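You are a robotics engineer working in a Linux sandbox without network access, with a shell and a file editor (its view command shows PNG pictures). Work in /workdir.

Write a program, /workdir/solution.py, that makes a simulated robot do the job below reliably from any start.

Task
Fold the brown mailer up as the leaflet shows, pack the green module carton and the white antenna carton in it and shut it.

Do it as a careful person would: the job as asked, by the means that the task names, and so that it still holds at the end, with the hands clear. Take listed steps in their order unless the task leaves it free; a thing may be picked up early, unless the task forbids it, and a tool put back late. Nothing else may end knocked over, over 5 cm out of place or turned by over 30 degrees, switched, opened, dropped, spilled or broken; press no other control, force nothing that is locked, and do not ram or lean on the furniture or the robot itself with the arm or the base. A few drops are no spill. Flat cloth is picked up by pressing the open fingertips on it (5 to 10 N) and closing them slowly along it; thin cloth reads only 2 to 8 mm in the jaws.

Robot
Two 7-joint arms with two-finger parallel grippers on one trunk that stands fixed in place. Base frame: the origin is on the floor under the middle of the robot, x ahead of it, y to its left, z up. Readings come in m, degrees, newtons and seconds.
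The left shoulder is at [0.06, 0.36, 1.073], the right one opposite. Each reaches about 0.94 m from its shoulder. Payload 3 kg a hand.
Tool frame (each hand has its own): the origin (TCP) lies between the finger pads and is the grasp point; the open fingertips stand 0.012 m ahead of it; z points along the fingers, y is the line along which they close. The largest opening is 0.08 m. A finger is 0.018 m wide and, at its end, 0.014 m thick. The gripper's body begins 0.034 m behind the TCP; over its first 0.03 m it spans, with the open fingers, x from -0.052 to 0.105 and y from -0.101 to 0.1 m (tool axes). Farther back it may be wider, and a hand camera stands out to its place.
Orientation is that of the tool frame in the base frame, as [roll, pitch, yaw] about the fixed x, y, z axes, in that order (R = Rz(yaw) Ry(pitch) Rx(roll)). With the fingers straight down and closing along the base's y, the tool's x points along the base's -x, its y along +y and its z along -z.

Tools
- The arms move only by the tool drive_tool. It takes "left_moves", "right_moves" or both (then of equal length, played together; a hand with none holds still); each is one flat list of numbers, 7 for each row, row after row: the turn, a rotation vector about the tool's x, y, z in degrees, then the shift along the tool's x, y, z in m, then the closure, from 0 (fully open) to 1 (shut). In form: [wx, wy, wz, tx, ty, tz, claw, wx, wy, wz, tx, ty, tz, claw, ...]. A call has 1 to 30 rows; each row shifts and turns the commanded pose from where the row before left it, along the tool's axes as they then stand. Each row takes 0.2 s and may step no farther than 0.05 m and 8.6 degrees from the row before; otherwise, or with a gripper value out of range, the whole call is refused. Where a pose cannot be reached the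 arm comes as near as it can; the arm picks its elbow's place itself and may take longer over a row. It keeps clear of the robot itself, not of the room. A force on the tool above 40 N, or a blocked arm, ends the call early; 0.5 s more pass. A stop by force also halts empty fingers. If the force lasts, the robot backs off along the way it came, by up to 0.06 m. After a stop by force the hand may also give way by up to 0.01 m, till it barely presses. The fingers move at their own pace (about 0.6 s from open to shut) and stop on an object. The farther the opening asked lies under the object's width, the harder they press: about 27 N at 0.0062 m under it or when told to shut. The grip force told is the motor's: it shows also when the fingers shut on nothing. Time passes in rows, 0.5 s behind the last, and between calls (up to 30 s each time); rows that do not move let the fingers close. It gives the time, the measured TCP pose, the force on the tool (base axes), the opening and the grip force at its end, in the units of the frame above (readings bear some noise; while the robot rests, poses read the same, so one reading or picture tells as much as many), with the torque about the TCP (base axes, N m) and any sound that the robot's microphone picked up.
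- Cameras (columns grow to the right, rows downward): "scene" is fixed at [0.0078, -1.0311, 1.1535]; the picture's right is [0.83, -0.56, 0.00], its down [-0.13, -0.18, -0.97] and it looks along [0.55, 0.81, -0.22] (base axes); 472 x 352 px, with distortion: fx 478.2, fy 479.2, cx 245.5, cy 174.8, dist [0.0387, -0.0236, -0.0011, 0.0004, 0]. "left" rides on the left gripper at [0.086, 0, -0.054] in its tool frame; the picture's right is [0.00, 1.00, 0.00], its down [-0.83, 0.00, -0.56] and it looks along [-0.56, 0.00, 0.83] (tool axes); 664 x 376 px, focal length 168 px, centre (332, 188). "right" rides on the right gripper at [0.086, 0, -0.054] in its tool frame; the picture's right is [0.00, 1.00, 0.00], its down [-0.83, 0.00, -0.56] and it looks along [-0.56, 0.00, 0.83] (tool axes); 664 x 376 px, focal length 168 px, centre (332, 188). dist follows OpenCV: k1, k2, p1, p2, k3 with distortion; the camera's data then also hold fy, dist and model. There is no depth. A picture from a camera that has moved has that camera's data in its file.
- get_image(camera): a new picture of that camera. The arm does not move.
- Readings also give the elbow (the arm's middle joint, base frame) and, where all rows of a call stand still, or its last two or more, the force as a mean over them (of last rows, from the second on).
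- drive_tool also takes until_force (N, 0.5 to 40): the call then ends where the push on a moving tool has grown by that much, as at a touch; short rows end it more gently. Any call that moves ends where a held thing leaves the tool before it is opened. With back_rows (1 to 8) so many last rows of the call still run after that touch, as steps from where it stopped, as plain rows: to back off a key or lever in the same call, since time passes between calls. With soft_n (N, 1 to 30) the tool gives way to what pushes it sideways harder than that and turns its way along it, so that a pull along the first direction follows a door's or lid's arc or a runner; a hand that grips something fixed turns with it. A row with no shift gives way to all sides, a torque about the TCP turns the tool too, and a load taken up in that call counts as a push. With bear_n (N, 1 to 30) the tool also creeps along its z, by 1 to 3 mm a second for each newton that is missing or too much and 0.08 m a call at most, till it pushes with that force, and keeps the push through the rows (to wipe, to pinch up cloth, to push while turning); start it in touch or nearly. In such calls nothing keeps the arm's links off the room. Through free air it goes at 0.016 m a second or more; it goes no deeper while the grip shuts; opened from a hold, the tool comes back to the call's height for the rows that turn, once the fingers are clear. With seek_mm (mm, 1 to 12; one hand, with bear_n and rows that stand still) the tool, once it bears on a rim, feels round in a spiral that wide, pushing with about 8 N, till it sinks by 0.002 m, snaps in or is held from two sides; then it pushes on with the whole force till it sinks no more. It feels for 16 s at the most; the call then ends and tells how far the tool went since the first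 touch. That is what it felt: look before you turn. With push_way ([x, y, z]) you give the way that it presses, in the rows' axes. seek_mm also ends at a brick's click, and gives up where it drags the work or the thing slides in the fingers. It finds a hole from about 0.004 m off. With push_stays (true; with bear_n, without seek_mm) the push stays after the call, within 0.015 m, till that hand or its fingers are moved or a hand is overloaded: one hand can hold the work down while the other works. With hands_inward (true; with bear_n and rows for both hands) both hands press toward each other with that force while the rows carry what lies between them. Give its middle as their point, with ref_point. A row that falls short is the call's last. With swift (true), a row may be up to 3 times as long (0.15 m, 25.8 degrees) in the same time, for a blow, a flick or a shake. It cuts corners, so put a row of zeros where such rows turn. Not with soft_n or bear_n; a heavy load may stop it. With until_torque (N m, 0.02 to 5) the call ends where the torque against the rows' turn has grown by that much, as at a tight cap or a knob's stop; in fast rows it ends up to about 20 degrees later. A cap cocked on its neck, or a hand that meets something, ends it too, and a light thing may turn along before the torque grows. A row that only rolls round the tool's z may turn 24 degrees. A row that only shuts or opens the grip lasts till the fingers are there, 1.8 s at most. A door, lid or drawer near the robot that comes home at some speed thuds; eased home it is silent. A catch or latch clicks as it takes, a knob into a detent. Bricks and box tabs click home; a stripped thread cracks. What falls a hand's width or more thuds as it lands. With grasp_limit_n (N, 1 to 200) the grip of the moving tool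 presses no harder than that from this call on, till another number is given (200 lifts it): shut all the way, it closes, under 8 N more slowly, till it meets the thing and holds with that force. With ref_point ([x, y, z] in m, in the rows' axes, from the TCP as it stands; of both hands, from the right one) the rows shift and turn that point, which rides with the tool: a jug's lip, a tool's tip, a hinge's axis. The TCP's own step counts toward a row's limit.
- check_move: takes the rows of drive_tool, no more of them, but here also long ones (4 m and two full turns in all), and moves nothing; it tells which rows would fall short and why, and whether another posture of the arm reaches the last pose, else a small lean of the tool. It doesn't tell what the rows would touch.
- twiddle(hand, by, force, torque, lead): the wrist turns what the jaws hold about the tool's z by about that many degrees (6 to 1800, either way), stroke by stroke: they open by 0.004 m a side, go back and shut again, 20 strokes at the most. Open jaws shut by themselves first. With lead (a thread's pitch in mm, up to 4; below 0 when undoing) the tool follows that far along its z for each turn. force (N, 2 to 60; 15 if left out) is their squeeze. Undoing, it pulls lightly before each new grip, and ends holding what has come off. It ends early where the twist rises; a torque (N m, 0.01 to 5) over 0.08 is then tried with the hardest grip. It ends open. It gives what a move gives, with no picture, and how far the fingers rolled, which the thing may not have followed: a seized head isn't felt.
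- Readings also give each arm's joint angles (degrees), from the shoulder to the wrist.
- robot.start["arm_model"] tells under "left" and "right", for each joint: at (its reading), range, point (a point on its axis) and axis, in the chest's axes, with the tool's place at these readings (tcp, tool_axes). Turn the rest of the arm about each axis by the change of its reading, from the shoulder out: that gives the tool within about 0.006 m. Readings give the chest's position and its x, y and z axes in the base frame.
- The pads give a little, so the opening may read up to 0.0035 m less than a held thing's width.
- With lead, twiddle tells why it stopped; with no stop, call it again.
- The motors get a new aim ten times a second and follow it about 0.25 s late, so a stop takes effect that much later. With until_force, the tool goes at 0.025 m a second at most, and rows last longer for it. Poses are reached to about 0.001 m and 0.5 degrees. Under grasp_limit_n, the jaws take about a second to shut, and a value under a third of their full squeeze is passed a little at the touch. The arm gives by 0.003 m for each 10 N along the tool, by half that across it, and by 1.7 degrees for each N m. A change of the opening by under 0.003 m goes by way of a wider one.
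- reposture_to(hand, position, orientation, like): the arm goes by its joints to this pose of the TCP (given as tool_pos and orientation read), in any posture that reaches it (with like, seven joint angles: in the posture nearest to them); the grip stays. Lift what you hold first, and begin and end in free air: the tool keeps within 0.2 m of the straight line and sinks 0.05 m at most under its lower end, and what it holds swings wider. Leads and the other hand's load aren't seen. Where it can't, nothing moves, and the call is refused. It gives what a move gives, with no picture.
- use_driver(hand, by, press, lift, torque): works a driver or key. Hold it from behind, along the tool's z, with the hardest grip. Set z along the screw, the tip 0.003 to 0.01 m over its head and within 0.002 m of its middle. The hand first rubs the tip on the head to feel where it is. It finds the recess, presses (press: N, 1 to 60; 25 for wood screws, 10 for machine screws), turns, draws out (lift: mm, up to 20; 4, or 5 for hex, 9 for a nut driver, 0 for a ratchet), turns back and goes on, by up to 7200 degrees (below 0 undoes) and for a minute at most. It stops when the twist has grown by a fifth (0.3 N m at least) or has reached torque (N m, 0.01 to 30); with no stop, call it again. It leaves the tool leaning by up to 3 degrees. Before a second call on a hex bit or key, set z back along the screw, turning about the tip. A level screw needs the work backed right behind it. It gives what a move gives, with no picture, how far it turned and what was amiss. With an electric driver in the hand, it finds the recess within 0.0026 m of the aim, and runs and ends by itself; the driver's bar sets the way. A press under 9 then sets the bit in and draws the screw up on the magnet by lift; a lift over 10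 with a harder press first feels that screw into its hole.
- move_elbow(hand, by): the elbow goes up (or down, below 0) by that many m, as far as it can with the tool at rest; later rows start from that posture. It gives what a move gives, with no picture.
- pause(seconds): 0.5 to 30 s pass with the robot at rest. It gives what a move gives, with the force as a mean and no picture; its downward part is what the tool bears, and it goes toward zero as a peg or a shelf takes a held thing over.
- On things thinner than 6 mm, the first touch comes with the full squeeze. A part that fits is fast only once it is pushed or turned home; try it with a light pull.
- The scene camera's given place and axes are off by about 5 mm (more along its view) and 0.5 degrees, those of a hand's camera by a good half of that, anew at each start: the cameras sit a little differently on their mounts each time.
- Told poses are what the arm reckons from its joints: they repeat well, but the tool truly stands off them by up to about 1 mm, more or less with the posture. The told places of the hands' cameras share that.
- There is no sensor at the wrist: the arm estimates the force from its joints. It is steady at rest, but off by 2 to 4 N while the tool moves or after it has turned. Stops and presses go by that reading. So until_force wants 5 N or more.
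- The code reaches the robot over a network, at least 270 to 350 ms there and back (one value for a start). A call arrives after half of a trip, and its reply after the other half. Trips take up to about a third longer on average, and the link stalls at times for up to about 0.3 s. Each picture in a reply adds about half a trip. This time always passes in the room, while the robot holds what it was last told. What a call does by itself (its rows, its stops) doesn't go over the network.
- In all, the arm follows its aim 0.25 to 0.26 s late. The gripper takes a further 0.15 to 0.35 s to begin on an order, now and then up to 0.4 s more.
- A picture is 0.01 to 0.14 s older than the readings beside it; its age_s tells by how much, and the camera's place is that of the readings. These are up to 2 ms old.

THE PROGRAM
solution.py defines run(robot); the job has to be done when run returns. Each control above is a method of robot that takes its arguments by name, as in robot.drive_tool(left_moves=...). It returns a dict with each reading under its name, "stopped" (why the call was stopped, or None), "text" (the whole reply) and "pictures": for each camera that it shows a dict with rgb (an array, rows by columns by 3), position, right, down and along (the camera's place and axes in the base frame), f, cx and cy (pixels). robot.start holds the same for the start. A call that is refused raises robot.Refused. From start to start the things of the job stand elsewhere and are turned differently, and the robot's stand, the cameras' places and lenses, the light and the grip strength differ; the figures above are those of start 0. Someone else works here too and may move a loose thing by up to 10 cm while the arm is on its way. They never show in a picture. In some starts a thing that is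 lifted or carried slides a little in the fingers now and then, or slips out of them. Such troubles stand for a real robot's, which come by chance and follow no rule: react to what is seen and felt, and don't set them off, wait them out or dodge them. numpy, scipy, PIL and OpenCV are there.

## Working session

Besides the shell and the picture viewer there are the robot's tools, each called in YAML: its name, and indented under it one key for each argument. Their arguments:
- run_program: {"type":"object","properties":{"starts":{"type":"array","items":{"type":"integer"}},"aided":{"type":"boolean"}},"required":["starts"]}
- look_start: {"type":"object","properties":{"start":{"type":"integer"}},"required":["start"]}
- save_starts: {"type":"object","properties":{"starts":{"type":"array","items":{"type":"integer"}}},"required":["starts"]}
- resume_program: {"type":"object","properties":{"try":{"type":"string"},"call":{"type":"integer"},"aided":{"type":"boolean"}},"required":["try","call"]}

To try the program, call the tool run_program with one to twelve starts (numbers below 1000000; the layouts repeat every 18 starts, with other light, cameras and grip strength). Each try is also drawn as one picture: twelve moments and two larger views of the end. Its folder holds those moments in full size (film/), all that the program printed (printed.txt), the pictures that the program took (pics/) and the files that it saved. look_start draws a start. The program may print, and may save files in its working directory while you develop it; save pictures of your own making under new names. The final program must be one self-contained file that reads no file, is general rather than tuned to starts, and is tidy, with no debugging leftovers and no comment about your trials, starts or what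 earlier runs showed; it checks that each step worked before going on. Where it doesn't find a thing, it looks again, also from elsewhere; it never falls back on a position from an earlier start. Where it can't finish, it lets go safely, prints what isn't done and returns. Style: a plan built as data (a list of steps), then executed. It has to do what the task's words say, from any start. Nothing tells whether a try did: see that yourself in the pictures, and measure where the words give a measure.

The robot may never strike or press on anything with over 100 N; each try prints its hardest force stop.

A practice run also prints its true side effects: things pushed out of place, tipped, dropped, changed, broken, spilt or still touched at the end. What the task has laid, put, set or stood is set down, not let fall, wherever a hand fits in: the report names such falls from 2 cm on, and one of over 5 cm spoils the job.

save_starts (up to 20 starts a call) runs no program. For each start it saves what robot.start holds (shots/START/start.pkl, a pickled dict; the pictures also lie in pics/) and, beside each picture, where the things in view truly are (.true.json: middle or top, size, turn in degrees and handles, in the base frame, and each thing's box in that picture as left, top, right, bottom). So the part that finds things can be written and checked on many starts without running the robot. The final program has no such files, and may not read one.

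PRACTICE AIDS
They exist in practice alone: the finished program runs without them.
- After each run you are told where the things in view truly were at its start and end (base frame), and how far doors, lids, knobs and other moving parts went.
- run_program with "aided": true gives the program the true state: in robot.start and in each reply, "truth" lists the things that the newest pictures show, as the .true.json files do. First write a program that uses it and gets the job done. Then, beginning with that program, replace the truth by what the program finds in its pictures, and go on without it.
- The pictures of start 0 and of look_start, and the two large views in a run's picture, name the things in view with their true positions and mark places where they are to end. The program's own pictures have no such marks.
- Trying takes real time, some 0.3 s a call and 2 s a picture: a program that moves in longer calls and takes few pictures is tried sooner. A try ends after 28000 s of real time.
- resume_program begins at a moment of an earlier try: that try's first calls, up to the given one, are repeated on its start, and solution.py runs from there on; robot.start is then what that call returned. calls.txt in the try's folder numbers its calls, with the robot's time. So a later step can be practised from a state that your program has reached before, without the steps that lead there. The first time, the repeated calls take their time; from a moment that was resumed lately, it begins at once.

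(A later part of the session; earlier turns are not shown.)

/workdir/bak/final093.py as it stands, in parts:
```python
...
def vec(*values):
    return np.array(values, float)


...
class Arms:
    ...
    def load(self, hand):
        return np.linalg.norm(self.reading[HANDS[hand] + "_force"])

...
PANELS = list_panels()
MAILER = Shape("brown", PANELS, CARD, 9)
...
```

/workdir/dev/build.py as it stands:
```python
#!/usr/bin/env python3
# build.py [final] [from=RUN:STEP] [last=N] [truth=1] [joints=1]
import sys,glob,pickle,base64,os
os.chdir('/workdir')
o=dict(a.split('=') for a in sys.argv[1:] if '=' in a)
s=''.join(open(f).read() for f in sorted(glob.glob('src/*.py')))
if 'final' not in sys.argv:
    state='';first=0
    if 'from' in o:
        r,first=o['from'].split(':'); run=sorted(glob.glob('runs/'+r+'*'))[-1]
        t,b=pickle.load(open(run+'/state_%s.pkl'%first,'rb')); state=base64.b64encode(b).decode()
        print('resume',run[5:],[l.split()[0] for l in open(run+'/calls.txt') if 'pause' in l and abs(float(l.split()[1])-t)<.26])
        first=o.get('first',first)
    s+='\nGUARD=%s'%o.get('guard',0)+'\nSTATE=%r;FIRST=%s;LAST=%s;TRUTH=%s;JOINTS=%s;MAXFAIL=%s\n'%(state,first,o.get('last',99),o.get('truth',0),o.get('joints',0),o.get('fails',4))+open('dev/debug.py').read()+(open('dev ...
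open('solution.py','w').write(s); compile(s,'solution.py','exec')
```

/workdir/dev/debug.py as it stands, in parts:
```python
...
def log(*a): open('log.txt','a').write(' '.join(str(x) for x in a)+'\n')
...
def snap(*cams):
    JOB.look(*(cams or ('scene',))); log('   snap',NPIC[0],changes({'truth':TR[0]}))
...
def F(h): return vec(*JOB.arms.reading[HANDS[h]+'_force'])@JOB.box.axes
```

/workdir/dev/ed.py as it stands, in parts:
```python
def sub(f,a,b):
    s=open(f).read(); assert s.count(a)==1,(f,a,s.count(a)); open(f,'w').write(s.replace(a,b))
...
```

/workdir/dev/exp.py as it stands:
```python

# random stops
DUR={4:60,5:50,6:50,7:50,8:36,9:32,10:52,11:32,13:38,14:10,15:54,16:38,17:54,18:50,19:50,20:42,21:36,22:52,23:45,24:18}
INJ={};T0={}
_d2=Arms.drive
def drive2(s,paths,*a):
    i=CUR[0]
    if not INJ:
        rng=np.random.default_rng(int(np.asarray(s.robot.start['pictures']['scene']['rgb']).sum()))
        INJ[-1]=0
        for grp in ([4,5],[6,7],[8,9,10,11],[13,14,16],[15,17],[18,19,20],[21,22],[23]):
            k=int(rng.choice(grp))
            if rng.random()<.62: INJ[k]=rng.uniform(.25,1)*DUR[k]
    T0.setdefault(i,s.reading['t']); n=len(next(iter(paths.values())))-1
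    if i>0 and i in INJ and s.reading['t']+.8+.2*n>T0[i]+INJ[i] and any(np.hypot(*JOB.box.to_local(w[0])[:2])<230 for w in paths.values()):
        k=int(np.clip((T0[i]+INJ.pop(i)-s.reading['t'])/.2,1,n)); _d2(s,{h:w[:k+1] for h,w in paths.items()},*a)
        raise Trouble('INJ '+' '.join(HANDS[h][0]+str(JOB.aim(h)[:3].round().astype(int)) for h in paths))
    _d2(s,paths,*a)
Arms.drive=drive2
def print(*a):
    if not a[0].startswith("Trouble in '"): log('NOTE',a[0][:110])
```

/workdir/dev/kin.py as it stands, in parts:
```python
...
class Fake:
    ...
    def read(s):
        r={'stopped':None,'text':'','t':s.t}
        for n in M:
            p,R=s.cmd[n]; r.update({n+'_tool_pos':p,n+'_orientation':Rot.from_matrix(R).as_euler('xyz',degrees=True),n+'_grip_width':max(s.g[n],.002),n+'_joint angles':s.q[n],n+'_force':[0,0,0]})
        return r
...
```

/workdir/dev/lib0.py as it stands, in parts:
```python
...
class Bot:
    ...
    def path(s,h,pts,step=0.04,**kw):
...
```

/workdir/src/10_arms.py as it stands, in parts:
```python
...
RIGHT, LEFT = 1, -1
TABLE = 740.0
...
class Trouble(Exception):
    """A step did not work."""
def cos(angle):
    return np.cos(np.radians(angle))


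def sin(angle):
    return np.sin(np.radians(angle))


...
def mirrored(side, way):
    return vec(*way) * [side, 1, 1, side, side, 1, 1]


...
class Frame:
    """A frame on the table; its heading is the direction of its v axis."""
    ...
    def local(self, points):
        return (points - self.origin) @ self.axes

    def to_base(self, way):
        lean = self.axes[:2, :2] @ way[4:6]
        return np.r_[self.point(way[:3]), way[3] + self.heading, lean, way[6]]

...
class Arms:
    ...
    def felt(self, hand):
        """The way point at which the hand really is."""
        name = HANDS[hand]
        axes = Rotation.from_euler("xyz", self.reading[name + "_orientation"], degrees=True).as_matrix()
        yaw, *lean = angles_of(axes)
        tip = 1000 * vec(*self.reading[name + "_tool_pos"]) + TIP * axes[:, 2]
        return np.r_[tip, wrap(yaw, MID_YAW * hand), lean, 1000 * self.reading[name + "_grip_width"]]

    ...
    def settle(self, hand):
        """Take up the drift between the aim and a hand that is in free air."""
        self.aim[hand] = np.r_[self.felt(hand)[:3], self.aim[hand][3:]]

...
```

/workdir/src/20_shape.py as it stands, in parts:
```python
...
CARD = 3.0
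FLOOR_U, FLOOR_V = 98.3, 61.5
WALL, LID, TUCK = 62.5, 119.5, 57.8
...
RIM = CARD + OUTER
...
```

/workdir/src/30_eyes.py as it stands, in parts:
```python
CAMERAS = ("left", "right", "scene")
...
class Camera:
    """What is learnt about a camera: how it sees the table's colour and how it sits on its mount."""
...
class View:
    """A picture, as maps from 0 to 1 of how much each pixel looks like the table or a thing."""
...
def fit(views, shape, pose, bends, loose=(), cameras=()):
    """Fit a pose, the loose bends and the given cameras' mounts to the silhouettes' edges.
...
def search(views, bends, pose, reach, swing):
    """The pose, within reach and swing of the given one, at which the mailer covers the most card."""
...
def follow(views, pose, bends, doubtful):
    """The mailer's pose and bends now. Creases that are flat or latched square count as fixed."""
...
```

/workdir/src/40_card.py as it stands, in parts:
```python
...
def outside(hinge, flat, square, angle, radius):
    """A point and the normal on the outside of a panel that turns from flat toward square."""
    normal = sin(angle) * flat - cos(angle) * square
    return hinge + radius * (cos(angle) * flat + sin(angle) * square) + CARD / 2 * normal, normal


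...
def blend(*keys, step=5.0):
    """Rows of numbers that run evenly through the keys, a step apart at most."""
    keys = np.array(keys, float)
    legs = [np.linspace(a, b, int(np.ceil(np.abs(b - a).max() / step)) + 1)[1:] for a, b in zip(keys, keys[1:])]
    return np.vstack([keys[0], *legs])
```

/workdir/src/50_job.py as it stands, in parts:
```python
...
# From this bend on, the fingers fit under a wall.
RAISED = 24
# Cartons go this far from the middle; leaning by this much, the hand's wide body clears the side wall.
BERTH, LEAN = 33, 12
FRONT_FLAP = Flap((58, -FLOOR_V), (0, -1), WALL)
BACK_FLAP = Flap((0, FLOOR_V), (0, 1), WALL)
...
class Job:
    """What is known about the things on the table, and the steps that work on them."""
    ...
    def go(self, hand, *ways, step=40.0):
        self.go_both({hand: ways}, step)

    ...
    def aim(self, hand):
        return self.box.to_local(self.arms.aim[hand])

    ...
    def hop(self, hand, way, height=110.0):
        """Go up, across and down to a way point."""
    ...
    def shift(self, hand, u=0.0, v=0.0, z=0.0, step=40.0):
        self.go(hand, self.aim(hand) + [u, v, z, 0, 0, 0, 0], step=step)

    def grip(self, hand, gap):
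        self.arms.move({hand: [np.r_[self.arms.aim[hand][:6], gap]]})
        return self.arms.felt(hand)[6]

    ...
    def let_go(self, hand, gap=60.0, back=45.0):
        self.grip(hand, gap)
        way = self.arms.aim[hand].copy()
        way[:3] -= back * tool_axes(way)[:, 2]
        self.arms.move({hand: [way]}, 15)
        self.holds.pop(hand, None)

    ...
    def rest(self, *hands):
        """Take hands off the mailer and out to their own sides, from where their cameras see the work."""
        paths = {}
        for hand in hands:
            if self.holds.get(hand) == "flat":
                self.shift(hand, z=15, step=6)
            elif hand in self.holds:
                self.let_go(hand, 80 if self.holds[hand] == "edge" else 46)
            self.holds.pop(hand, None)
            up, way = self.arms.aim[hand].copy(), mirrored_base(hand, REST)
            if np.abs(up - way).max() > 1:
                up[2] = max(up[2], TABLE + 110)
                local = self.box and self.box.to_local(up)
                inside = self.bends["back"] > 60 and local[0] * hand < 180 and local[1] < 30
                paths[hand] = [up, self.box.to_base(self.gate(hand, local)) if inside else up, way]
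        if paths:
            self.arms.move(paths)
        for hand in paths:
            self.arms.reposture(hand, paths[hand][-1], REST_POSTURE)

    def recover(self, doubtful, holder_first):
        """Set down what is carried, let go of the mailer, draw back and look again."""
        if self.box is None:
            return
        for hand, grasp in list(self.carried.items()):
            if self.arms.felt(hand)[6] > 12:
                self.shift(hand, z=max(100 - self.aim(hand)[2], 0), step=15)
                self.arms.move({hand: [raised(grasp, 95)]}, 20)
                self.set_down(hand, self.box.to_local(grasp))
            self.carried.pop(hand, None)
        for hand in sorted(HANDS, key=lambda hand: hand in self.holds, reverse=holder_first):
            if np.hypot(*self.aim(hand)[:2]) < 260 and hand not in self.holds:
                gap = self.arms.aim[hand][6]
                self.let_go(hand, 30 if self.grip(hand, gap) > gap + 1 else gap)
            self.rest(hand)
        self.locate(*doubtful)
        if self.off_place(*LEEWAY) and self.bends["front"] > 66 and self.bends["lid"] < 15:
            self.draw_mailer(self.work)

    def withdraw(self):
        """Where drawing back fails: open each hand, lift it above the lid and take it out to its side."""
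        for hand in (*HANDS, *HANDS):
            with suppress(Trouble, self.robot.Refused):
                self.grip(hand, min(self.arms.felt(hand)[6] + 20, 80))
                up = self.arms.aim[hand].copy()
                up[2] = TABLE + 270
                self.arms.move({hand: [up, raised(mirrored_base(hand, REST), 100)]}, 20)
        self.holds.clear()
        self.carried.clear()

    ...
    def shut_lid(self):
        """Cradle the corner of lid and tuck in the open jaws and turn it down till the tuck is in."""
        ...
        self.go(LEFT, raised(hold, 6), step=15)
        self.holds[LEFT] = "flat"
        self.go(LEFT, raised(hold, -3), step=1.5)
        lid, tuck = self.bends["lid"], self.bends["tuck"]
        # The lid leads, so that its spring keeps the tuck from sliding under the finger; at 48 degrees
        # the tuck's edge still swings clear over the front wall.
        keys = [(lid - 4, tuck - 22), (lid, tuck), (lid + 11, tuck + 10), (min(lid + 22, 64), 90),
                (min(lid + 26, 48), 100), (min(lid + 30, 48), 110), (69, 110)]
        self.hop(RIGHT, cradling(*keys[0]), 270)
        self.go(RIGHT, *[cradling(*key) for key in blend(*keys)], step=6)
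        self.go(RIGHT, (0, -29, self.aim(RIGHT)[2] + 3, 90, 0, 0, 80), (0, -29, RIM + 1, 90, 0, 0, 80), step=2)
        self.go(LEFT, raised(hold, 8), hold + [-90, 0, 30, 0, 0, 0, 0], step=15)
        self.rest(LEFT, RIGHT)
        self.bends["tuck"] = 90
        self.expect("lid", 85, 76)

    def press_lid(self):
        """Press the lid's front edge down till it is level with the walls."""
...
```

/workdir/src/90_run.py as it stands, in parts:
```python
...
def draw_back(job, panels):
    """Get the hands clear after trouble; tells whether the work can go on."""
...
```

View /workdir/pics/w5018.png

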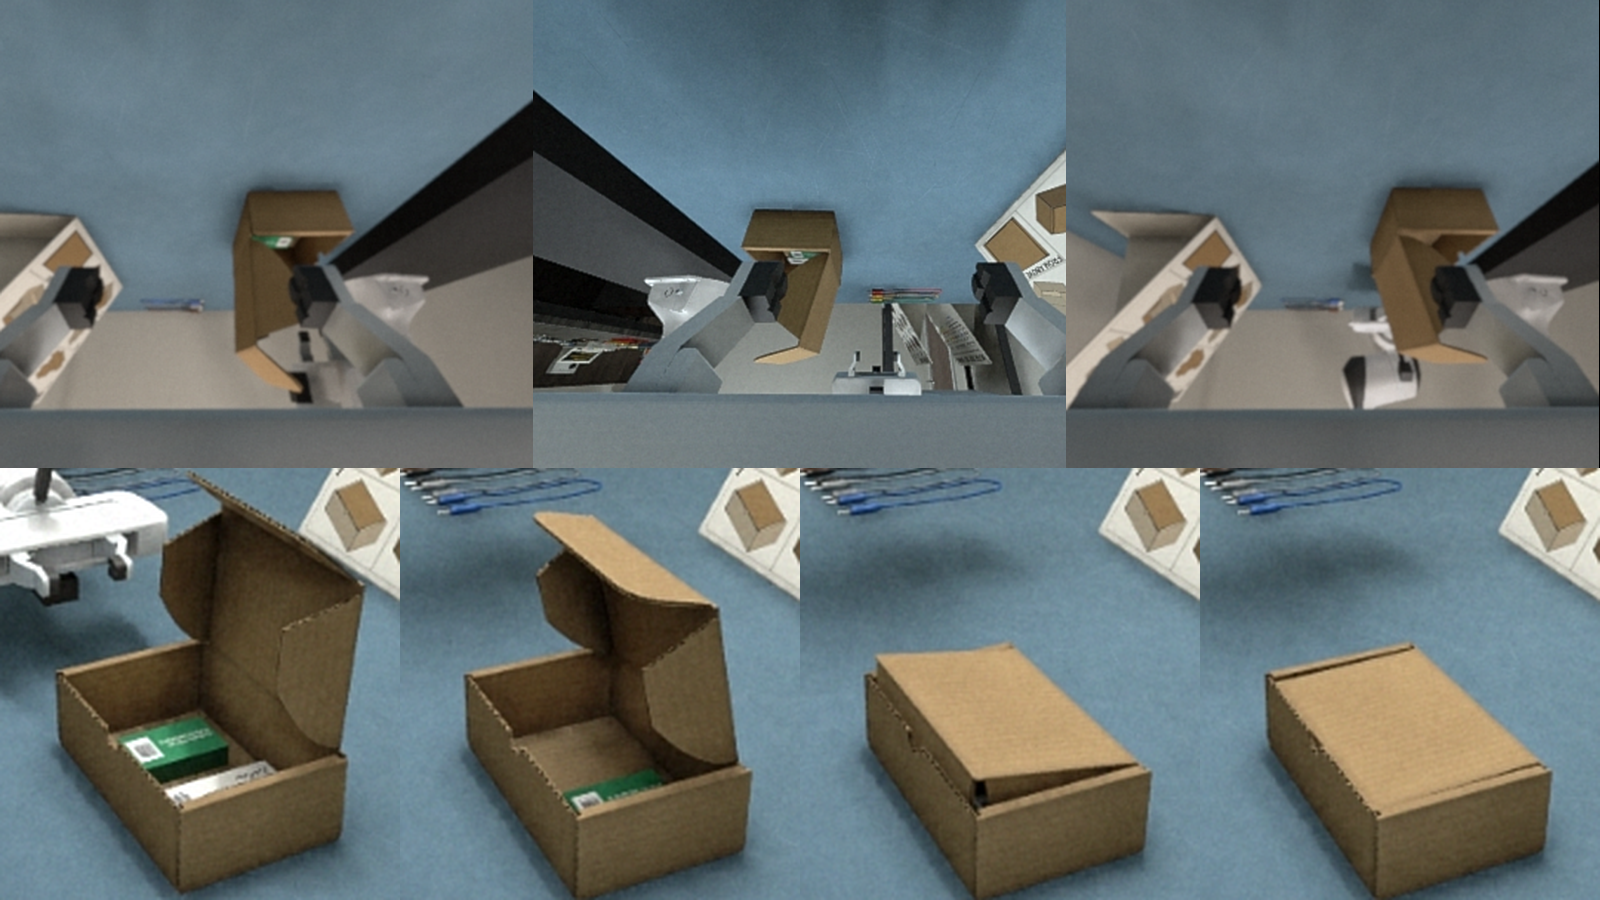

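```bash
cd /workdir && ls dev; cat src/30_eyes.py | sed -n 1,165p; ls runs/093_start5018/pics/*.png | head -12; cat runs/093_start5018/pics/501_scene.json; head -12 runs/093_start5018/calls.txt; cat dev/ed.py dev/ss.sh
```

```text
build.py
clear.py
core.py
debug.py
dry.py
ear.py
ed.py
exp.py
exp_drop.py
fin.py
fl.py
guard.py
kin.py
lay.py
lib0.py
mont.py
ov.py
r.sh
rect.py
reg.py
s.py
side.py
ss.sh
vis.py
CAMERAS = ("left", "right", "scene")
CELL = 4.0
GRID = np.stack(np.mgrid[180:1000:CELL, -680:680:CELL, TABLE:TABLE + 1], -1)[:, :, 0]
# From these clarities on, a carton counts as glimpsed or as plainly seen.
GLIMPSED, PLAIN = 0.5, 0.68
Sighting = namedtuple("Sighting", "clarity pose")


def sample(image, pixels, outside=np.nan):
    """The image's values at pixels (column, row), of which there is a list or a table."""
    table = np.float32(pixels).reshape(len(pixels), -1, 2)
    return cv2.remap(image, table, None, cv2.INTER_LINEAR, borderValue=outside).reshape(pixels.shape[:-1])


def ramp(values, low, high):
    return np.float32(np.clip((values - low) / (high - low), 0, 1))


class Camera:
    """What is learnt about a camera: how it sees the table's colour and how it sits on its mount."""

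    def __init__(self, play):
        self.play = play * vec(0.3, 0.3, 0.3, 3, 3, 3)
        self.mount = np.zeros(6)
        self.cast = None


class View:
    """A picture, as maps from 0 to 1 of how much each pixel looks like the table or a thing."""

    def __init__(self, picture, camera):
        self.camera = camera
        self.focal, self.centre = vec(picture["f"], picture.get("fy", picture["f"])), vec(picture["cx"], picture["cy"])
        self.told = 1000 * vec(*picture["position"]), np.array([picture[key] for key in ("right", "down", "along")]).T
        rgb = np.float32(picture["rgb"])
        if "dist" in picture:
            lens = np.vstack([np.c_[np.diag(self.focal), self.centre], (0, 0, 1)])
            rgb = cv2.undistort(rgb, lens, vec(*picture["dist"]))
        red, green, blue = np.moveaxis(np.log(cv2.GaussianBlur(rgb, (0, 0), 0.7) + 4), -1, 0)
        warmth, tint = red - blue, green - (red + blue) / 2
        if camera.cast is None:
            bluest = warmth < np.percentile(warmth, 5) + 0.1
            camera.cast = np.median(warmth[bluest]), np.median(tint[bluest])
        warmth, tint = warmth - camera.cast[0], tint - camera.cast[1]
        self.table = ramp(np.hypot(warmth, 1.5 * tint), 0.2, 0.1)
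        self.card = ramp(warmth, 0.5, 0.62)
        self.maps = {"brown": np.float32(np.interp(warmth, [0, 0.8], [0, 1])), "green": ramp(tint, 0, 0.26),
                     "white": ramp(warmth, 0, 0.24) * ramp(warmth, 0.6, 0.48)}
        self.light = green - np.average(green, weights=self.table + 1e-6)

    def stand(self):
        position, axes = self.told
        return position + axes @ self.camera.mount[3:], axes @ turn(*self.camera.mount[:3])

    def project(self, points):
        """The pixels of points and the pixels per mm there; points too near fall far off the picture."""
        position, axes = self.stand()
        local = (points - position) @ axes
        depth = np.maximum(local[..., 2:], 10)
        pixels = np.where(depth > 10, self.centre - 0.5 + self.focal * local[..., :2] / depth, -9999)
        return pixels, self.focal[0] / depth[..., 0]

    def at(self, image, points, outside=0.0):
        return sample(image, self.project(points)[0], outside)

    def silhouette(self, shape, points):
        pixels = self.project(points)[0]
        mask = np.zeros(self.table.shape, np.uint8)
        for index in range(len(shape.panels)):
            own = pixels[(shape.owners == index) & (pixels[:, 0] > -9999)]
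            if len(own) > 2:
                cv2.fillConvexPoly(mask, cv2.convexHull(np.int32(8 * own)), 1, shift=3)
        return mask

    def contrast(self, shape, pose, image):
        """From 0 to 1, how well a map fills a thing's silhouette while table or card lie all round it."""
        points = shape.spots(pose, {})[0]
        scale = max(self.project(points.mean(0))[1], 1)
        beyond = ndimage.distance_transform_edt(np.pad(self.silhouette(shape, points), 30) == 0) / scale
        inside, ring = np.pad(image, 30)[beyond == 0], np.pad(self.table + self.card, 30)[(beyond > 3) & (beyond < 7)]
        return min(inside.mean() / 0.6, 1) * ring.mean() if len(inside) and len(ring) else 0

    def edges(self, shape, spots, reach):
        """Which spots should be on the silhouette, the way out from them, and how far out it is seen."""
        points, rims, faces = spots
        pixels, scale = self.project(points)
        sight = self.stand()[0] - points
        along = self.project(points + np.cross(faces, rims))[0] - pixels
        normals = along[:, ::-1] * [1, -1] / (np.linalg.norm(along, axis=1, keepdims=True) + 1e-9)
        normals *= np.sign(np.sum(normals * (self.project(points + rims + faces)[0] - pixels), 1, keepdims=True))
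        beside = pixels[:, None] + normals[:, None] * [[2.5], [5]]
        covered = sample(np.float32(self.silhouette(shape, points)), beside, 1)
        chosen = np.flatnonzero((np.sum(sight * rims, 1) * np.sum(sight * faces, 1) < 0) & (covered.max(1) < 0.2))
        if not len(chosen):
            return chosen, normals[chosen], np.zeros(0)
        offsets = np.outer(np.maximum(scale[chosen], 1), np.arange(-reach - 2, reach + 2.1, 0.5))
        profiles = sample(self.maps[shape.colour], pixels[chosen, None] + offsets[..., None] * normals[chosen, None])
        windows = np.lib.stride_tricks.sliding_window_view(profiles, 9, axis=1)
        inner, outer = windows[..., 0], windows[..., -1]
        falling = (inner > 0.7) & (outer < np.minimum(inner - 0.25, 0.6))
        steepness = np.where(falling, windows[..., 3] - windows[..., 5], 0)
        rows, best = np.arange(len(chosen)), np.nan_to_num(steepness).argmax(1)
        drops = np.maximum(-np.diff(windows[rows, best]), 1e-6)
        seen = offsets[rows, best] + (offsets[:, 1] - offsets[:, 0]) * (drops @ np.arange(0.5, 8)) / drops.sum(1)
        return chosen, normals[chosen], np.where(steepness[rows, best] > 0.08, seen, np.nan)


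def fit(views, shape, pose, bends, loose=(), cameras=()):
    """Fit a pose, the loose bends and the given cameras' mounts to the silhouettes' edges.

    Returns the pose, all bends and the share of the silhouette that is seen where it should be.
    """
    first = np.r_[pose, [bends[name] for name in loose], np.zeros(6 * len(cameras))]
    play = np.concatenate([[100, 100, 50], np.full(len(loose), 4.0), *[camera.play / 3 for camera in cameras]])

    def unpack(values):
        values = first + values * play
        for camera, mount in zip(cameras, values[3 + len(loose):].reshape(-1, 6)):
            camera.mount = mount
        return values[:3], {**bends, **dict(zip(loose, values[3:]))}

    def misses(values, matches):
        points = shape.spots(*unpack(values))[0]
        return np.concatenate([(np.sum(view.project(points[chosen])[0] * normals, 1) - goals) / noise
                               for view, (chosen, normals, goals, noise) in zip(views, matches)])

    def costs(values, matches, slack):
        miss = np.nan_to_num(misses(values, matches))
        return np.r_[np.sign(miss) * slack * np.sqrt(np.log1p((miss / slack) ** 2)), values]

    values = np.zeros(len(first))
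    for reach in (8, 5, 3, 2):
        spots, matches = shape.spots(*unpack(values)), []
        for view in views:
            chosen, normals, seen = view.edges(shape, spots, reach)
            pixels, scale = view.project(spots[0][chosen])
            matches.append((chosen, normals, np.sum(pixels * normals, 1) + seen, np.hypot(0.4, scale)))
        values = optimize.least_squares(costs, values, args=(matches, reach / 2), method="lm", max_nfev=200).x
    return *unpack(values), np.mean(np.r_[np.abs(misses(values, matches)) < 2, 0])


def search(views, bends, pose, reach, swing):
    """The pose, within reach and swing of the given one, at which the mailer covers the most card."""
    shifts = np.stack(np.meshgrid(span(-reach, reach, 12), span(-reach, reach, 12), [0]), -1).reshape(-1, 1, 3)
    found = []
    for heading in pose[2] + span(-swing, swing, 5):
        points, rims, _ = MAILER.spots((*pose[:2], heading), bends)
        points = (points - 3 * rims)[::12] + shifts
        scores = sum(view.at(view.card - view.table, points).sum(1) for view in views)
        found.append((scores.max(), *(pose[:2] + shifts[scores.argmax(), 0, :2]), wrap(heading)))
    return vec(*max(found)[1:])


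def scan(views, pose, bends, name):
    """The bend of one crease that explains the silhouettes best; where they don't tell, the given one."""
    gains = [view.card - view.table - 0.1 for view in views]

    def score(angle):
        points = MAILER.spots(pose, {**bends, name: angle})[0]
        explained = sum(gain[view.silhouette(MAILER, points) > 0].sum() / view.project(points.mean(0))[1] ** 2
                        for view, gain in zip(views, gains))
        return explained - 2 * abs(angle - bends[name])

    return max(np.r_[bends[name], np.arange(-40, 125, 5)], key=score)

runs/093_start5018/pics/000_left.png
runs/093_start5018/pics/000_right.png
runs/093_start5018/pics/000_scene.png
runs/093_start5018/pics/005_left.png
runs/093_start5018/pics/006_right.png
runs/093_start5018/pics/009_left.png
runs/093_start5018/pics/010_right.png
runs/093_start5018/pics/014_left.png
runs/093_start5018/pics/015_right.png
runs/093_start5018/pics/016_scene.png
runs/093_start5018/pics/017_left.png
runs/093_start5018/pics/019_right.png
{"position": [0.1077, -0.5974, 1.1979], "right": [0.8893, -0.4574, 0.0], "down": [-0.1861, -0.3617, -0.9135], "along": [0.4178, 0.8124, -0.4068], "f": 456.4, "cx": 245.5, "cy": 174.8, "fy": 457.5, "dist": [0.0387, -0.0236, -0.0011, 0.0004, 0], "model": "radial", "age_s": 0.026}1 1.2 s pause
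2 5.4 s drive_tool
3 8.3 s drive_tool
4 8.6 s get_image
5 9.1 s get_image
6 13.8 s drive_tool
7 14.1 s get_image
8 14.6 s get_image
9 18.7 s drive_tool
10 20.4 s reposture_to
11 20.8 s get_image
12 21.2 s get_image
def sub(f,a,b):
    s=open(f).read(); assert s.count(a)==1,(f,a,s.count(a)); open(f,'w').write(s.replace(a,b))
def between(f,a,b,new):
    s=open(f).read(); i=s.index(a); j=s.index(b,i) if b else len(s); open(f,'w').write(s[:i]+new+s[j:])
A,S,E,C,J,R=['/workdir/src/%s.py'%n for n in ('10_arms','20_shape','30_eyes','40_card','50_job','90_run')]; D='/workdir/dev/debug.py'
python3 /workdir/dev/s.py $1 | sed -E 's/among#[0-9]+ True [0-9]+ \[[^]]*\]//g; s/#[0-9]+ ([lr]lw|l)=[-0-9\/]+( [lr]lw=[0-9\/]+)?//g; s/#[0-9]+ [gw]3 0\.[0-9]+ e[0-9]+//g; s/: the force on the tool passed its limit//; s/out of reach, approached as far as the arm can//' | tr -d '\n' | sed -E 's/(\[S[0-9]+\] +)+(\[S[0-9]+\])/\2/g; s/ +/ /g; s/==/\n/g'
```

```bash
cd /workdir && sed -n 165,190p src/30_eyes.py; cat > dev/off.py <<'E'
import sys,json,pickle,zlib,base64
sys.path.insert(0,'/workdir/bak')
from final093 import *
from PIL import Image
np.set_printoptions(precision=2,suppress=True)
r='/workdir/runs/093_start5018/pics/'
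cams={n:Camera(2 if n=='scene' else 1) for n in CAMERAS}
def V(*ns):
    o=[]
    for n in ns:
        p=json.load(open(r+n+'.json')); p['rgb']=np.array(Image.open(r+n+'.png').convert('RGB')); o.append(View(p,cams[n.split('_')[1]]))
    return o
b={n:0. for n in PANELS}
views=V('005_left','006_right','009_left','010_right','014_left','015_right','016_scene')
pose=fit(views,MAILER,search(views[2:],b,vec(560,0,0),288,180),b)[0]
print(fit(views,MAILER,pose,b,cameras=list(cams.values()))[::2])
b={n:90. for n in PANELS}; b['floor']=0; b['lid']=1; b['tuck']=56; b['wing',1]=0;b['wing',-1]=0
pose=vec(422,-22,0)
for k,d in ((447,['tuck']),(465,[('wing',1)]),(471,[]),(493,[('wing',-1)]),(499,[]),(516,['lid','tuck']),(521,[])):
    for x in d:
        if x[0]=='wing': b[x]=92
    pose,b=follow(V('%d_left'%k,'%d_right'%(k+1),'%d_scene'%(k+2)),pose,b,d)
    print(k,pose,{n:round(float(b[n]),1) for n in ('back','lid','tuck',('wing',1),('wing',-1))})
    for x in d:
        if x[0]=='wing': b[x]=90
    if k==499: pickle.dump((pose,dict(b),{k:c.__dict__ for k,c in cams.items()}),open('/workdir/dev/st5018.pkl','wb'))
E
python3 dev/off.py
```

```text
def follow(views, pose, bends, doubtful):
    """The mailer's pose and bends now. Creases that are flat or latched square count as fixed."""
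    def settled(place):
        angles, loose = bends, [name for name in bends if name in doubtful or bends[name] not in (0, 90)]
        for _ in range(2 if doubtful else 1):
            angles = dict(angles)
            for name in doubtful:
                angles[name] = scan(views, place, {**angles, name: bends[name]}, name)
            place, angles, share = fit(views, MAILER, place, angles, loose)
        return place, angles, share

    best = settled(pose)
    # Much of the mailer is symmetrical, so another place has to fit clearly better than the known one.
    for enough, swing, lead in ((0.5, 45, 0.06), (0.3, 180, 0.25)):
        if best[2] < enough:
            other = settled(search(views, bends, pose, 132, swing))
            best = other if other[2] > best[2] + lead else best
    if best[2] < 0.25:
        raise Trouble("the mailer is not seen as it should be")
    return best[:2]


def spot_carton(views, colour, allowed=True):
    """The likeliest sighting of a carton that lies on one of the allowed cells."""
(array([566.01, 125.67, 147.13]), np.float64(0.905868680999419))
447 [424.56 -21.76   0.67] {'back': 90.0, 'lid': -2.9, 'tuck': 56.1, ('wing', 1): 0.0, ('wing', -1): 0.0}
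465 [424.81 -22.     0.48] {'back': 90.0, 'lid': -4.9, 'tuck': 55.7, ('wing', 1): 124.3, ('wing', -1): 0.0}
471 [424.9  -21.61   0.38] {'back': 90.0, 'lid': -5.1, 'tuck': 55.9, ('wing', 1): 90.0, ('wing', -1): 0.0}
493 [425.12 -21.85   0.19] {'back': 90.0, 'lid': -5.7, 'tuck': 55.8, ('wing', 1): 90.0, ('wing', -1): 106.8}
499 [425.63 -21.43   0.3 ] {'back': 90.0, 'lid': -6.0, 'tuck': 56.4, ('wing', 1): 90.0, ('wing', -1): 90.0}
516 [424.12 -30.19  -2.83] {'back': 90.0, 'lid': 12.2, 'tuck': 63.4, ('wing', 1): 90.0, ('wing', -1): 90.0}
521 [424.79 -30.67  -2.29] {'back': 90.0, 'lid': 12.1, 'tuck': 63.4, ('wing', 1): 90.0, ('wing', -1): 90.0}
```

```bash
cd /workdir && cp dev/exp.py dev/exp_old.py; python3 - <<'E'
import pickle,base64,zlib
s=base64.b64encode(zlib.compress(open('/workdir/dev/st5018.pkl','rb').read())).decode()
open('/workdir/dev/exp_head.py','w').write('''
def setup(robot):
    job=Job(robot); pose,b,cams=pickle.loads(zlib.decompress(base64.b64decode(%r)))
    job.box=Frame(*pose); job.bends=b; job.work=Frame(420,0,0)
    for k,d in cams.items(): job.cameras[k].__dict__.update(d)
    return job
def cradling(lid, tuck, gap=70.0, on_tuck=42.0):
    on_lid = np.sqrt(gap ** 2 - (on_tuck * sin(tuck)) ** 2) - on_tuck * cos(tuck)
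    up, forward, hinge = vec(0, 0, 1), vec(0, -1, 0), vec(0, FLOOR_V + 1, CARD / 2 + WALL)
    corner = hinge + LID * (cos(lid) * up + sin(lid) * forward)
    front, _ = outside(corner, up, forward, lid + tuck, on_tuck)
    across = outside(hinge, up, forward, lid, LID - on_lid)[0] - front
    lean = min(np.degrees(np.arctan2(-across[2], across[1])), np.interp(tuck, [25, 70], [35, 56]))
    return np.r_[front + gap / 2 * vec(0, cos(lean), -sin(lean)), 90, 0, lean, gap]
'''%s)
E
cat dev/exp_head.py > dev/exp.py; cat >> dev/exp.py <<'E'
def run(robot):
    job=setup(robot); lid,tuck=job.bends['lid'],job.bends['tuck']
    keys = [(lid - 4, tuck - 22), (lid, tuck), (lid + 11, tuck + 10), (min(lid + 22, 64), 90),(min(lid + 26, 48), 100), (min(lid + 30, 48), 110), (69, 110)]
    log(job.felt(RIGHT),cradling(*keys[0]),job.felt(LEFT)); snap('left','right','scene')
    job.holds[LEFT]='flat'; job.arms.aim[LEFT]=job.box.to_base(vec(-93.5, -10, RIM + 6, 90, -85, 0, 50)); job.arms.aim[RIGHT]=job.box.to_base(cradling(*keys[0]))
    ks=blend(*keys)
    try:
        job.go(RIGHT,*[cradling(*k) for k in ks],step=6)
    except Trouble as e: log(e)
    log(F(RIGHT),F(LEFT)); snap('left','right','scene')
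    job.recover(['lid','tuck'],False)
E
python3 dev/build.py exp
```

```text
(no output)
```

resume_program:
  try: "093_start5018"
  call: 466
  aided: true

```text
start 5018: the program ran to its end; ended at 1057 s after 21 calls; force stops 0; side effects: none; picture: runs/094_start5018/film.png
truly, at the start (base frame, m): brown mailer middle [0.566, 0.126, 0.741], turned 57.0 degrees; green module carton middle [0.509, 0.427, 0.749], turned 52.0 degrees; brown mailer inside top [0.563, 0.128, 0.743], turned 57.0 degrees; white antenna carton middle [0.394, -0.137, 0.749], turned -97.0 degrees; brown mailer lid middle [0.411, 0.226, 0.741], turned to 0.0 degrees (shut 90.0, open 0.0); brown mailer right lid wing middle [0.47, 0.319, 0.741], turned to 0.0 degrees (shut 90.0, open 0.0); brown mailer tuck flap middle [0.338, 0.274, 0.741], turned to -0.0 degrees (shut 90.0, open 0.0); brown mailer back wall middle [0.488, 0.177, 0.741], turned to -0.0 degrees (shut 90.0, open 0.0); brown mailer right back ear middle [0.556, 0.279, 0.741], turned to 0.0 degrees (shut 90.0, open 0.0); brown mailer left lid wing middle [0.351, 0.134, 0.741], turned to 0.0 degrees (shut 90.0, open 0.0); brown mailer left front ear middle [0.577, -0.026, 0.741], turned to -0.0 degrees (shut 90.0, open 0.0); brown mailer left back ear middle [0.423, 0.073, 0.741], turned to 0.0 degrees (shut 90.0, open 0.0); brown mailer right outer wall middle [0.637, 0.235, 0.741], turned to 0.0 degrees (shut 90.0, open 0.0); brown mailer front wall middle [0.644, 0.076, 0.741], turned to 0.0 degrees (shut 90.0, open 0.0); brown mailer right wall top middle [0.656, 0.265, 0.741], turned to 0.0 degrees (shut 90.0, open 0.0); brown mailer left outer wall middle [0.496, 0.017, 0.741], turned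 to 0.0 degrees (shut 90.0, open 0.0)
truly, at the end (base frame, m): brown mailer middle [0.426, -0.036, 0.741], turned -85.0 degrees; green module carton middle [0.427, -0.003, 0.752], turned -175.0 degrees; brown mailer inside top [0.43, -0.036, 0.743], turned -85.0 degrees; white antenna carton middle [0.434, -0.07, 0.752], turned -175.0 degrees; brown mailer right lid wing middle [0.439, -0.12, 0.839], turned to 96.7 degrees (shut 90.0, open 0.0); brown mailer right wall top middle [0.435, -0.131, 0.804], turned to 90.6 degrees (shut 90.0, open 0.0); red test lead middle [0.681, -0.42, 0.743]; brown mailer right outer wall middle [0.435, -0.134, 0.773], turned to 89.6 degrees (shut 90.0, open 0.0); yellow test lead middle [0.681, -0.48, 0.743]; brown mailer lid middle [0.45, -0.034, 0.853], turned to 35.6 degrees (shut 90.0, open 0.0); brown mailer left lid wing middle [0.424, 0.047, 0.839], turned to 98.6 degrees (shut 90.0, open 0.0); blue test plug middle [0.559, 0.555, 0.746], turned 90.0 degrees; brown mailer left wall top middle [0.418, 0.059, 0.804], turned to 90.5 degrees (shut 90.0, open 0.0); brown mailer tuck flap middle [0.388, -0.04, 0.893], turned to 67.6 degrees (shut 90.0, open 0.0); brown mailer left outer wall middle [0.417, 0.062, 0.773], turned to 89.6 degrees (shut 90.0, open 0.0); green test lead middle [0.681, -0.54, 0.743]
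truly, parts that move: brown mailer lid turns from 90 (shut) to 0 (open) degrees: 0 at the start, -1.4 to 64 on the way, 35.6 at the end; brown mailer right lid wing turns from 90 (shut) to 0 (open) degrees: 0 at the start, -1.5 to 170.2 on the way, 96.7 at the end; brown mailer tuck flap turns from 90 (shut) to 0 (open) degrees: -0 at the start, -1.6 to 114.7 on the way, 67.6 at the end; brown mailer back wall turns from 90 (shut) to 0 (open) degrees: -0 at the start, -0 to 151.3 on the way, 91.2 at the end; brown mailer right back ear turns from 90 (shut) to 0 (open) degrees: 0 at the start, -41.4 to 172 on the way, 89.7 at the end; brown mailer left lid wing turns from 90 (shut) to 0 (open) degrees: 0 at the start, -1.5 to 172 on the way, 98.6 at the end; brown mailer left front ear turns from 90 (shut) to 0 (open) degrees: -0 at the start, -49 to 172 on the way, 89.5 at the end; brown mailer left back ear turns from 90 (shut) to 0 (open) degrees: 0 at the start, -41.4 to 171.9 on the way, 89.6 at the end
```

```bash
cd /workdir; cp bak/final093.py solution.py; cat runs/094_start5018/log.txt | cut -c1-260; ls runs/094_start5018/pics | tail; sed -n 460,470p runs/094_start5018/calls.txt
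```

```text
[ -0.9  95.2 198.2  90.    0.   39.5  70.3] [  0.   94.3 198.4  90.    0.   39.4  70. ] [-92.9  -9.6  74.4  89.7 -85.5   0.5  49.5]
   snap 3 G=(429,12,752,180,0) W=(429,-55,752,-180,0) box=(426,-21,741,0,0) bw=87 fw=90 lbe=90 lfe=90 liw=89 llw=99 low=90 lwt=90 riw=88 rlw=97 rwt=91 tf=54
1030.0 R 0 7 122 90 0 26 70 w79.9 | bw=91 l=24 tf=107
1034.0 R 0 -17 73 90 0 -14 70 err [-0.8 -0.2  2.8] | W=(428,-56,752,180,0) l=64 tf=115
[ 1.  -2.6  5.7] [ 3.  -2.7 11.1]
   snap 6 rfe=90 row=90
1036.4 R 0 -17 73 90 0 -14 70 err [-0.8 -0.2  2.7] | 
1037.3 R 0 -17 73 90 0 -14 70 err [-0.8 -0.2  2.7] | 
1039.6 R 0 -28 117 90 0 -14 70 L -94 -10 72 90 -85 0 50 err [0.5 1.1 2.2] | G=(431,11,752,180,0) W=(431,-56,752,-180,0) box=(428,-21,741,0,0) l=46 tf=91
1039.6 R 0 -28 117 90 0 -14 70 | 
1042.9 R 279 133 170 90 20 0 80 | G=(427,-3,752,-175,0) W=(434,-70,752,-175,0) box=(426,-36,741,5,0) l=36 tf=68
1044.7 reposture 1 [-0.2  0.  -0.1  0.1 -0.1 -0.1] [5, 6, -3, 136, 32, 42, -112]
1046.1 L -94 -10 87 90 -85 0 50 | 
1053.5 L -303 111 160 -61 -30 0 75 | 
1055.8 L -321 136 170 -90 -20 0 80 err [-0.6  1.4 -0.6] | 
   see#0 [424.5 -36.3   4.6] 0.77 l=37/35 tf=67/67 rlw=90/96 llw=90/98 | 
529_right.json
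529_right.png
530_scene.json
530_scene.png
540_left.json
540_left.png
541_right.json
541_right.png
542_scene.json
542_scene.png
460 1008.2 s get_image
461 1010.0 s drive_tool
462 1011.8 s drive_tool
463 1013.8 s drive_tool
464 1015.2 s drive_tool
465 1018.2 s drive_tool
466 1019.8 s drive_tool
467 1021.1 s pause
468 1021.4 s get_image
469 1021.9 s get_image
470 1022.4 s get_image
```

```bash
cd /workdir && python3 - <<'E'
exec(open('dev/ed.py').read())
sub(J,"RAISED = 24\n","RAISED = 24\n# At this height the fingertips pass over the upright lid.\nABOVE_LID = 270\n")
sub(J,"""                inside = self.bends["back"] > 60 and local[0] * hand < 180 and local[1] < 30
""","""                inside = self.bends["back"] > 60 and np.all(mirrored(hand, local)[:3] < (180, 30, ABOVE_LID - 10))
""")
sub(J,"""                self.let_go(hand, 30 if self.grip(hand, gap) > gap + 1 else gap)
""","""                self.let_go(hand, 30 if self.grip(hand, gap) > gap + 1 else gap)
                # A half-shut lid springs up after the hand, which would drag it along sideways.
                if self.bends["tuck"] > 30 and abs(self.aim(hand)[0]) < 30:
                    self.shift(hand, z=max(ABOVE_LID - self.aim(hand)[2], 0), step=12)
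""")
sub(J,"up[2] = TABLE + 270","up[2] = TABLE + ABOVE_LID")
sub(J,"cradling(*keys[0]), 270)","cradling(*keys[0]), ABOVE_LID)")
E
grep -n 270 src/*.py
cat dev/exp_head.py > dev/exp.py; cat >> dev/exp.py <<'E'
def run(robot):
    job=setup(robot); lid,tuck=job.bends['lid'],job.bends['tuck']
    keys = [(lid - 4, tuck - 22), (lid, tuck), (lid + 11, tuck + 10), (min(lid + 22, 64), 90),(min(lid + 26, 48), 100), (min(lid + 30, 48), 110)]
    job.holds[LEFT]='flat'; job.arms.aim[LEFT]=job.box.to_base(vec(-93.5, -10, RIM + 6, 90, -85, 0, 50)); job.arms.aim[RIGHT]=job.box.to_base(cradling(*keys[0]))
    job.arms.settle(RIGHT)
    try: job.go(RIGHT,*[cradling(*k) for k in blend(*keys)],step=6)
    except Trouble as e: log(e)
    log('REC1'); draw_back(job,['lid','tuck'])
    go=job.go
    def go2(hand,*ways,step=40.):
        go(hand,*ways,step=step)
        if step==6 and len(ways)>8: raise Trouble('test')
    job.go=go2
    try: job.shut_lid()
    except Trouble as e: log(e)
    job.go=go
    log('REC2'); draw_back(job,['lid','tuck'])
    log('SHUT'); job.shut_lid()
    job.hop(RIGHT, (0, -42, RIM + 18, 0, 0, 0, 70))
    log('REC3'); draw_back(job,['lid','tuck'])
    job.shut_lid(); job.press_lid()
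E
python3 dev/build.py exp
```

```text
src/50_job.py:9:ABOVE_LID = 270
```

resume_program:
  try: "093_start5018"
  call: 466
  aided: true

```text
start 5018: the program ran to its end; ended at 1201 s after 85 calls; force stops 0; side effects: none; picture: runs/095_start5018/film.png
truly, at the start (base frame, m): brown mailer middle [0.566, 0.126, 0.741], turned 57.0 degrees; green module carton middle [0.509, 0.427, 0.749], turned 52.0 degrees; brown mailer inside top [0.563, 0.128, 0.743], turned 57.0 degrees; white antenna carton middle [0.394, -0.137, 0.749], turned -97.0 degrees; brown mailer lid middle [0.411, 0.226, 0.741], turned to 0.0 degrees (shut 90.0, open 0.0); brown mailer right lid wing middle [0.47, 0.319, 0.741], turned to 0.0 degrees (shut 90.0, open 0.0); brown mailer tuck flap middle [0.338, 0.274, 0.741], turned to -0.0 degrees (shut 90.0, open 0.0); brown mailer back wall middle [0.488, 0.177, 0.741], turned to -0.0 degrees (shut 90.0, open 0.0); brown mailer right back ear middle [0.556, 0.279, 0.741], turned to 0.0 degrees (shut 90.0, open 0.0); brown mailer left lid wing middle [0.351, 0.134, 0.741], turned to 0.0 degrees (shut 90.0, open 0.0); brown mailer left front ear middle [0.577, -0.026, 0.741], turned to -0.0 degrees (shut 90.0, open 0.0); brown mailer left back ear middle [0.423, 0.073, 0.741], turned to 0.0 degrees (shut 90.0, open 0.0); brown mailer right outer wall middle [0.637, 0.235, 0.741], turned to 0.0 degrees (shut 90.0, open 0.0); brown mailer front wall middle [0.644, 0.076, 0.741], turned to 0.0 degrees (shut 90.0, open 0.0); brown mailer right wall top middle [0.656, 0.265, 0.741], turned to 0.0 degrees (shut 90.0, open 0.0); brown mailer left outer wall middle [0.496, 0.017, 0.741], turned to 0.0 degrees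 (shut 90.0, open 0.0)
truly, at the end (base frame, m): brown mailer middle [0.426, -0.021, 0.741], turned -90.0 degrees; red test lead middle [0.681, -0.42, 0.743]; brown mailer right wall top middle [0.427, -0.116, 0.804], turned to 90.8 degrees (shut 90.0, open 0.0); brown mailer right outer wall middle [0.427, -0.12, 0.773], turned to 89.6 degrees (shut 90.0, open 0.0); brown mailer right inner wall middle [0.427, -0.112, 0.773], turned to 88.6 degrees (shut 90.0, open 0.0); brown mailer right lid wing middle [0.427, -0.105, 0.779], turned to 97.0 degrees (shut 90.0, open 0.0); yellow test lead middle [0.681, -0.48, 0.743]; brown mailer left wall top middle [0.425, 0.074, 0.804], turned to 90.4 degrees (shut 90.0, open 0.0); brown mailer left outer wall middle [0.425, 0.077, 0.773], turned to 89.6 degrees (shut 90.0, open 0.0); blue test plug middle [0.559, 0.555, 0.746], turned 90.0 degrees; brown mailer left inner wall middle [0.425, 0.07, 0.773], turned to 88.9 degrees (shut 90.0, open 0.0); brown mailer back wall middle [0.487, -0.021, 0.773], turned to 91.2 degrees (shut 90.0, open 0.0); brown mailer lid middle [0.426, -0.021, 0.802], turned to 91.0 degrees (shut 90.0, open 0.0); blue test plug middle [0.559, 0.595, 0.746], turned 90.0 degrees; mailer leaflet middle [0.861, 0.149, 0.873], turned -94.0 degrees; blue test lead middle [0.68, 0.575, 0.743]
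truly, parts that move: brown mailer lid turns from 90 (shut) to 0 (open) degrees: 0 at the start, -1.3 to 91 on the way, 91 at the end; brown mailer right lid wing turns from 90 (shut) to 0 (open) degrees: 0 at the start, 0 to 97.1 on the way, 97 at the end; brown mailer tuck flap turns from 90 (shut) to 0 (open) degrees: -0 at the start, -0 to 112.3 on the way, 88.6 at the end; brown mailer back wall turns from 90 (shut) to 0 (open) degrees: -0 at the start, -0 to 91.2 on the way, 91.2 at the end; brown mailer right back ear turns from 90 (shut) to 0 (open) degrees: 0 at the start, 0 to 89.6 on the way, 89.6 at the end; brown mailer left lid wing turns from 90 (shut) to 0 (open) degrees: 0 at the start, 0 to 99 on the way, 98.9 at the end; brown mailer left front ear turns from 90 (shut) to 0 (open) degrees: -0 at the start, -0 to -0 on the way, -0 at the end; brown mailer left back ear turns from 90 (shut) to 0 (open) degrees: 0 at the start, 0 to 89.6 on the way, 89.6 at the end
```

```bash
cd /workdir; cat runs/095_start5018/log.txt | cut -c1-200; python3 dev/build.py final
```

```text
1027.5 R 0 13 127 90 0 31 70 err [-0.  -0.7  1.3] | G=(429,12,752,180,0) W=(429,-55,752,-180,0) box=(426,-21,741,0,0) bw=91 fw=90 l=22 lbe=90 liw=89 llw=99 low=90 lwt=90 riw=88 rlw=97 rwt=91 tf=110
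REC1
1028.5 R 0 13 127 90 0 31 70 err [-0.  -0.7  1.4] | 
1029.6 R 0 13 127 90 0 31 70 err [-0.  -0.7  1.4] | 
1031.0 R 0 36 166 90 0 31 70 | l=6 rbe=90 tf=83
1033.6 R 0 36 270 90 0 31 70 | tf=62
1036.4 R 279 133 170 90 20 0 80 | 
1037.8 L -94 -10 87 90 -85 0 50 | 
1045.2 L -303 111 160 -61 -30 0 75 | rfe=90 row=90
1047.2 L -321 136 170 -90 -20 0 80 | 
   see#0 [424.5 -21.5   0. ] 0.83 ERR [-1.5 -0.5 -0.5] l=8/7 tf=61/61 rlw=90/97 llw=90/99 | 
1056.6 L -159 -5 112 84 -83 0 51 | 
1057.7 L -154 -10 110 90 -85 0 50 | 
   see#1 [425.3 -21.9   0.6] 0.77 rlw=90/97 llw=90/99 | 
1060.7 L -154 -10 81 90 -85 0 50 | 
1062.3 L -94 -10 81 90 -85 0 50 | 
1064.3 L -94 -10 72 90 -85 0 50 err [0.7 0.2 2.4] | 
1065.7 R 279 132 270 89 20 0 80 | 
1068.6 R 0 50 270 90 0 42 70 | 
1070.3 R 0 50 191 90 0 42 70 | 
1077.2 R 0 -5 107 90 0 12 70 err [-0.7 -0.8  2.6] | l=41 tf=110
1080.5 R 0 -17 73 90 0 -14 70 err [-0.3 -0.8  2.3] | l=66 tf=112
test
REC2
1081.5 R 0 -17 73 90 0 -14 70 err [-0.3 -0.7  2.3] | 
1082.5 R 0 -17 73 90 0 -14 70 err [-0.3 -0.7  2.3] | 
1083.9 R 0 -28 117 90 0 -14 70 | l=49 tf=88
1087.3 R 0 -28 270 90 0 -14 70 | l=37 tf=66
1090.9 R 279 132 170 89 20 0 80 | 
1093.1 reposture 1 [ 0.1 -0.2 -0.5 -0.   0.3  0.1] [4, 6, -2, 135, 31, 42, -112]
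1094.5 L -94 -10 87 90 -85 0 50 | 
1101.9 L -303 112 160 -61 -30 0 75 | 
1103.7 L -321 138 170 -91 -20 0 80 | 
   see#2 [424.5 -21.5  -0.1] 0.77 ERR [-1.6 -0.4 -0.5] l=38/37 tf=65/? rlw=90/97 llw=90/98 | 
SHUT
1112.6 L -159 -5 112 84 -83 0 51 | 
1113.6 L -154 -10 110 90 -85 0 50 | 
   see#3 [425.1 -21.8   0.3] 0.77 rlw=90/97 llw=90/98 | 
1116.5 L -154 -10 81 90 -85 0 50 | 
1118.1 L -94 -10 81 90 -85 0 50 | 
1120.1 L -94 -10 72 90 -85 0 50 err [0.3 0.1 2.2] | 
1121.5 R 279 133 270 90 20 0 80 | 
1124.5 R 0 -17 270 90 0 32 70 | 
1126.3 R 0 -17 155 90 0 32 70 | 
1133.1 R 0 -13 91 90 0 -1 70 | l=57 tf=112
1134.5 R 0 -17 73 90 0 -14 70 | l=68
1137.8 R 0 -29 67 90 0 0 80 err [ 0.8 -0.1  1.6] | l=85 tf=94
1140.1 L -184 -10 105 90 -85 0 50 | 
1141.5 L -184 -10 120 90 -85 0 50 | 
1148.9 L -281 94 156 -38 -39 0 71 R 259 86 153 90 14 0 80 | 
1152.1 L -321 137 170 -90 -20 0 80 R 279 133 170 90 20 0 80 | 
   see#4 [424.4 -21.8   0.2] 0.77 ERR [-1.8 -0.7 -0.2] l=98/85 rlw=90/97 llw=90/98 | 
1158.0 R 0 -42 110 0 0 0 70 | 
   see#5 [425.2 -21.7  -0.1] 0.78 l=98/85 rlw=90/97 llw=90/98 | 
1160.9 R 0 -42 84 0 0 0 70 | 
REC3
1161.9 R 1 -42 85 0 0 0 70 | 
1162.9 R 1 -42 85 0 0 0 70 | 
1164.3 R 1 -42 130 0 0 0 70 | 
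1167.5 R 1 -42 270 0 0 0 70 | 
1171.5 R 278 135 170 90 20 0 80 w78.2 | 
1173.4 reposture 1 [-0.4  0.1 -0.3  0.1  0.4  0. ] [2, 6, 0, 135, 31, 42, -112]
   see#6 [424.4 -21.9   0.2] 0.80 ERR [-1.7 -0.8 -0.3] l=99/85 tf=90/93 rlw=90/97 llw=90/98 | 
1179.6 R 0 -42 110 0 0 0 70 | 
   see#7 [425.1 -21.7  -0.1] 0.80 l=98/85 rlw=90/97 llw=90/98 | 
1182.6 R 0 -42 84 0 0 0 70 | 
1186.4 R 0 -42 62 0 0 0 70 | l=91 tf=89
1194.4 R 0 -42 82 0 0 0 70 | 
1199.9 R 278 135 170 90 20 0 80 | 
   see#8 [424.5 -21.9   0.2] 0.83 ERR [-1.6 -0.8 -0.2] l=99/91 rlw=90/97 | 
```

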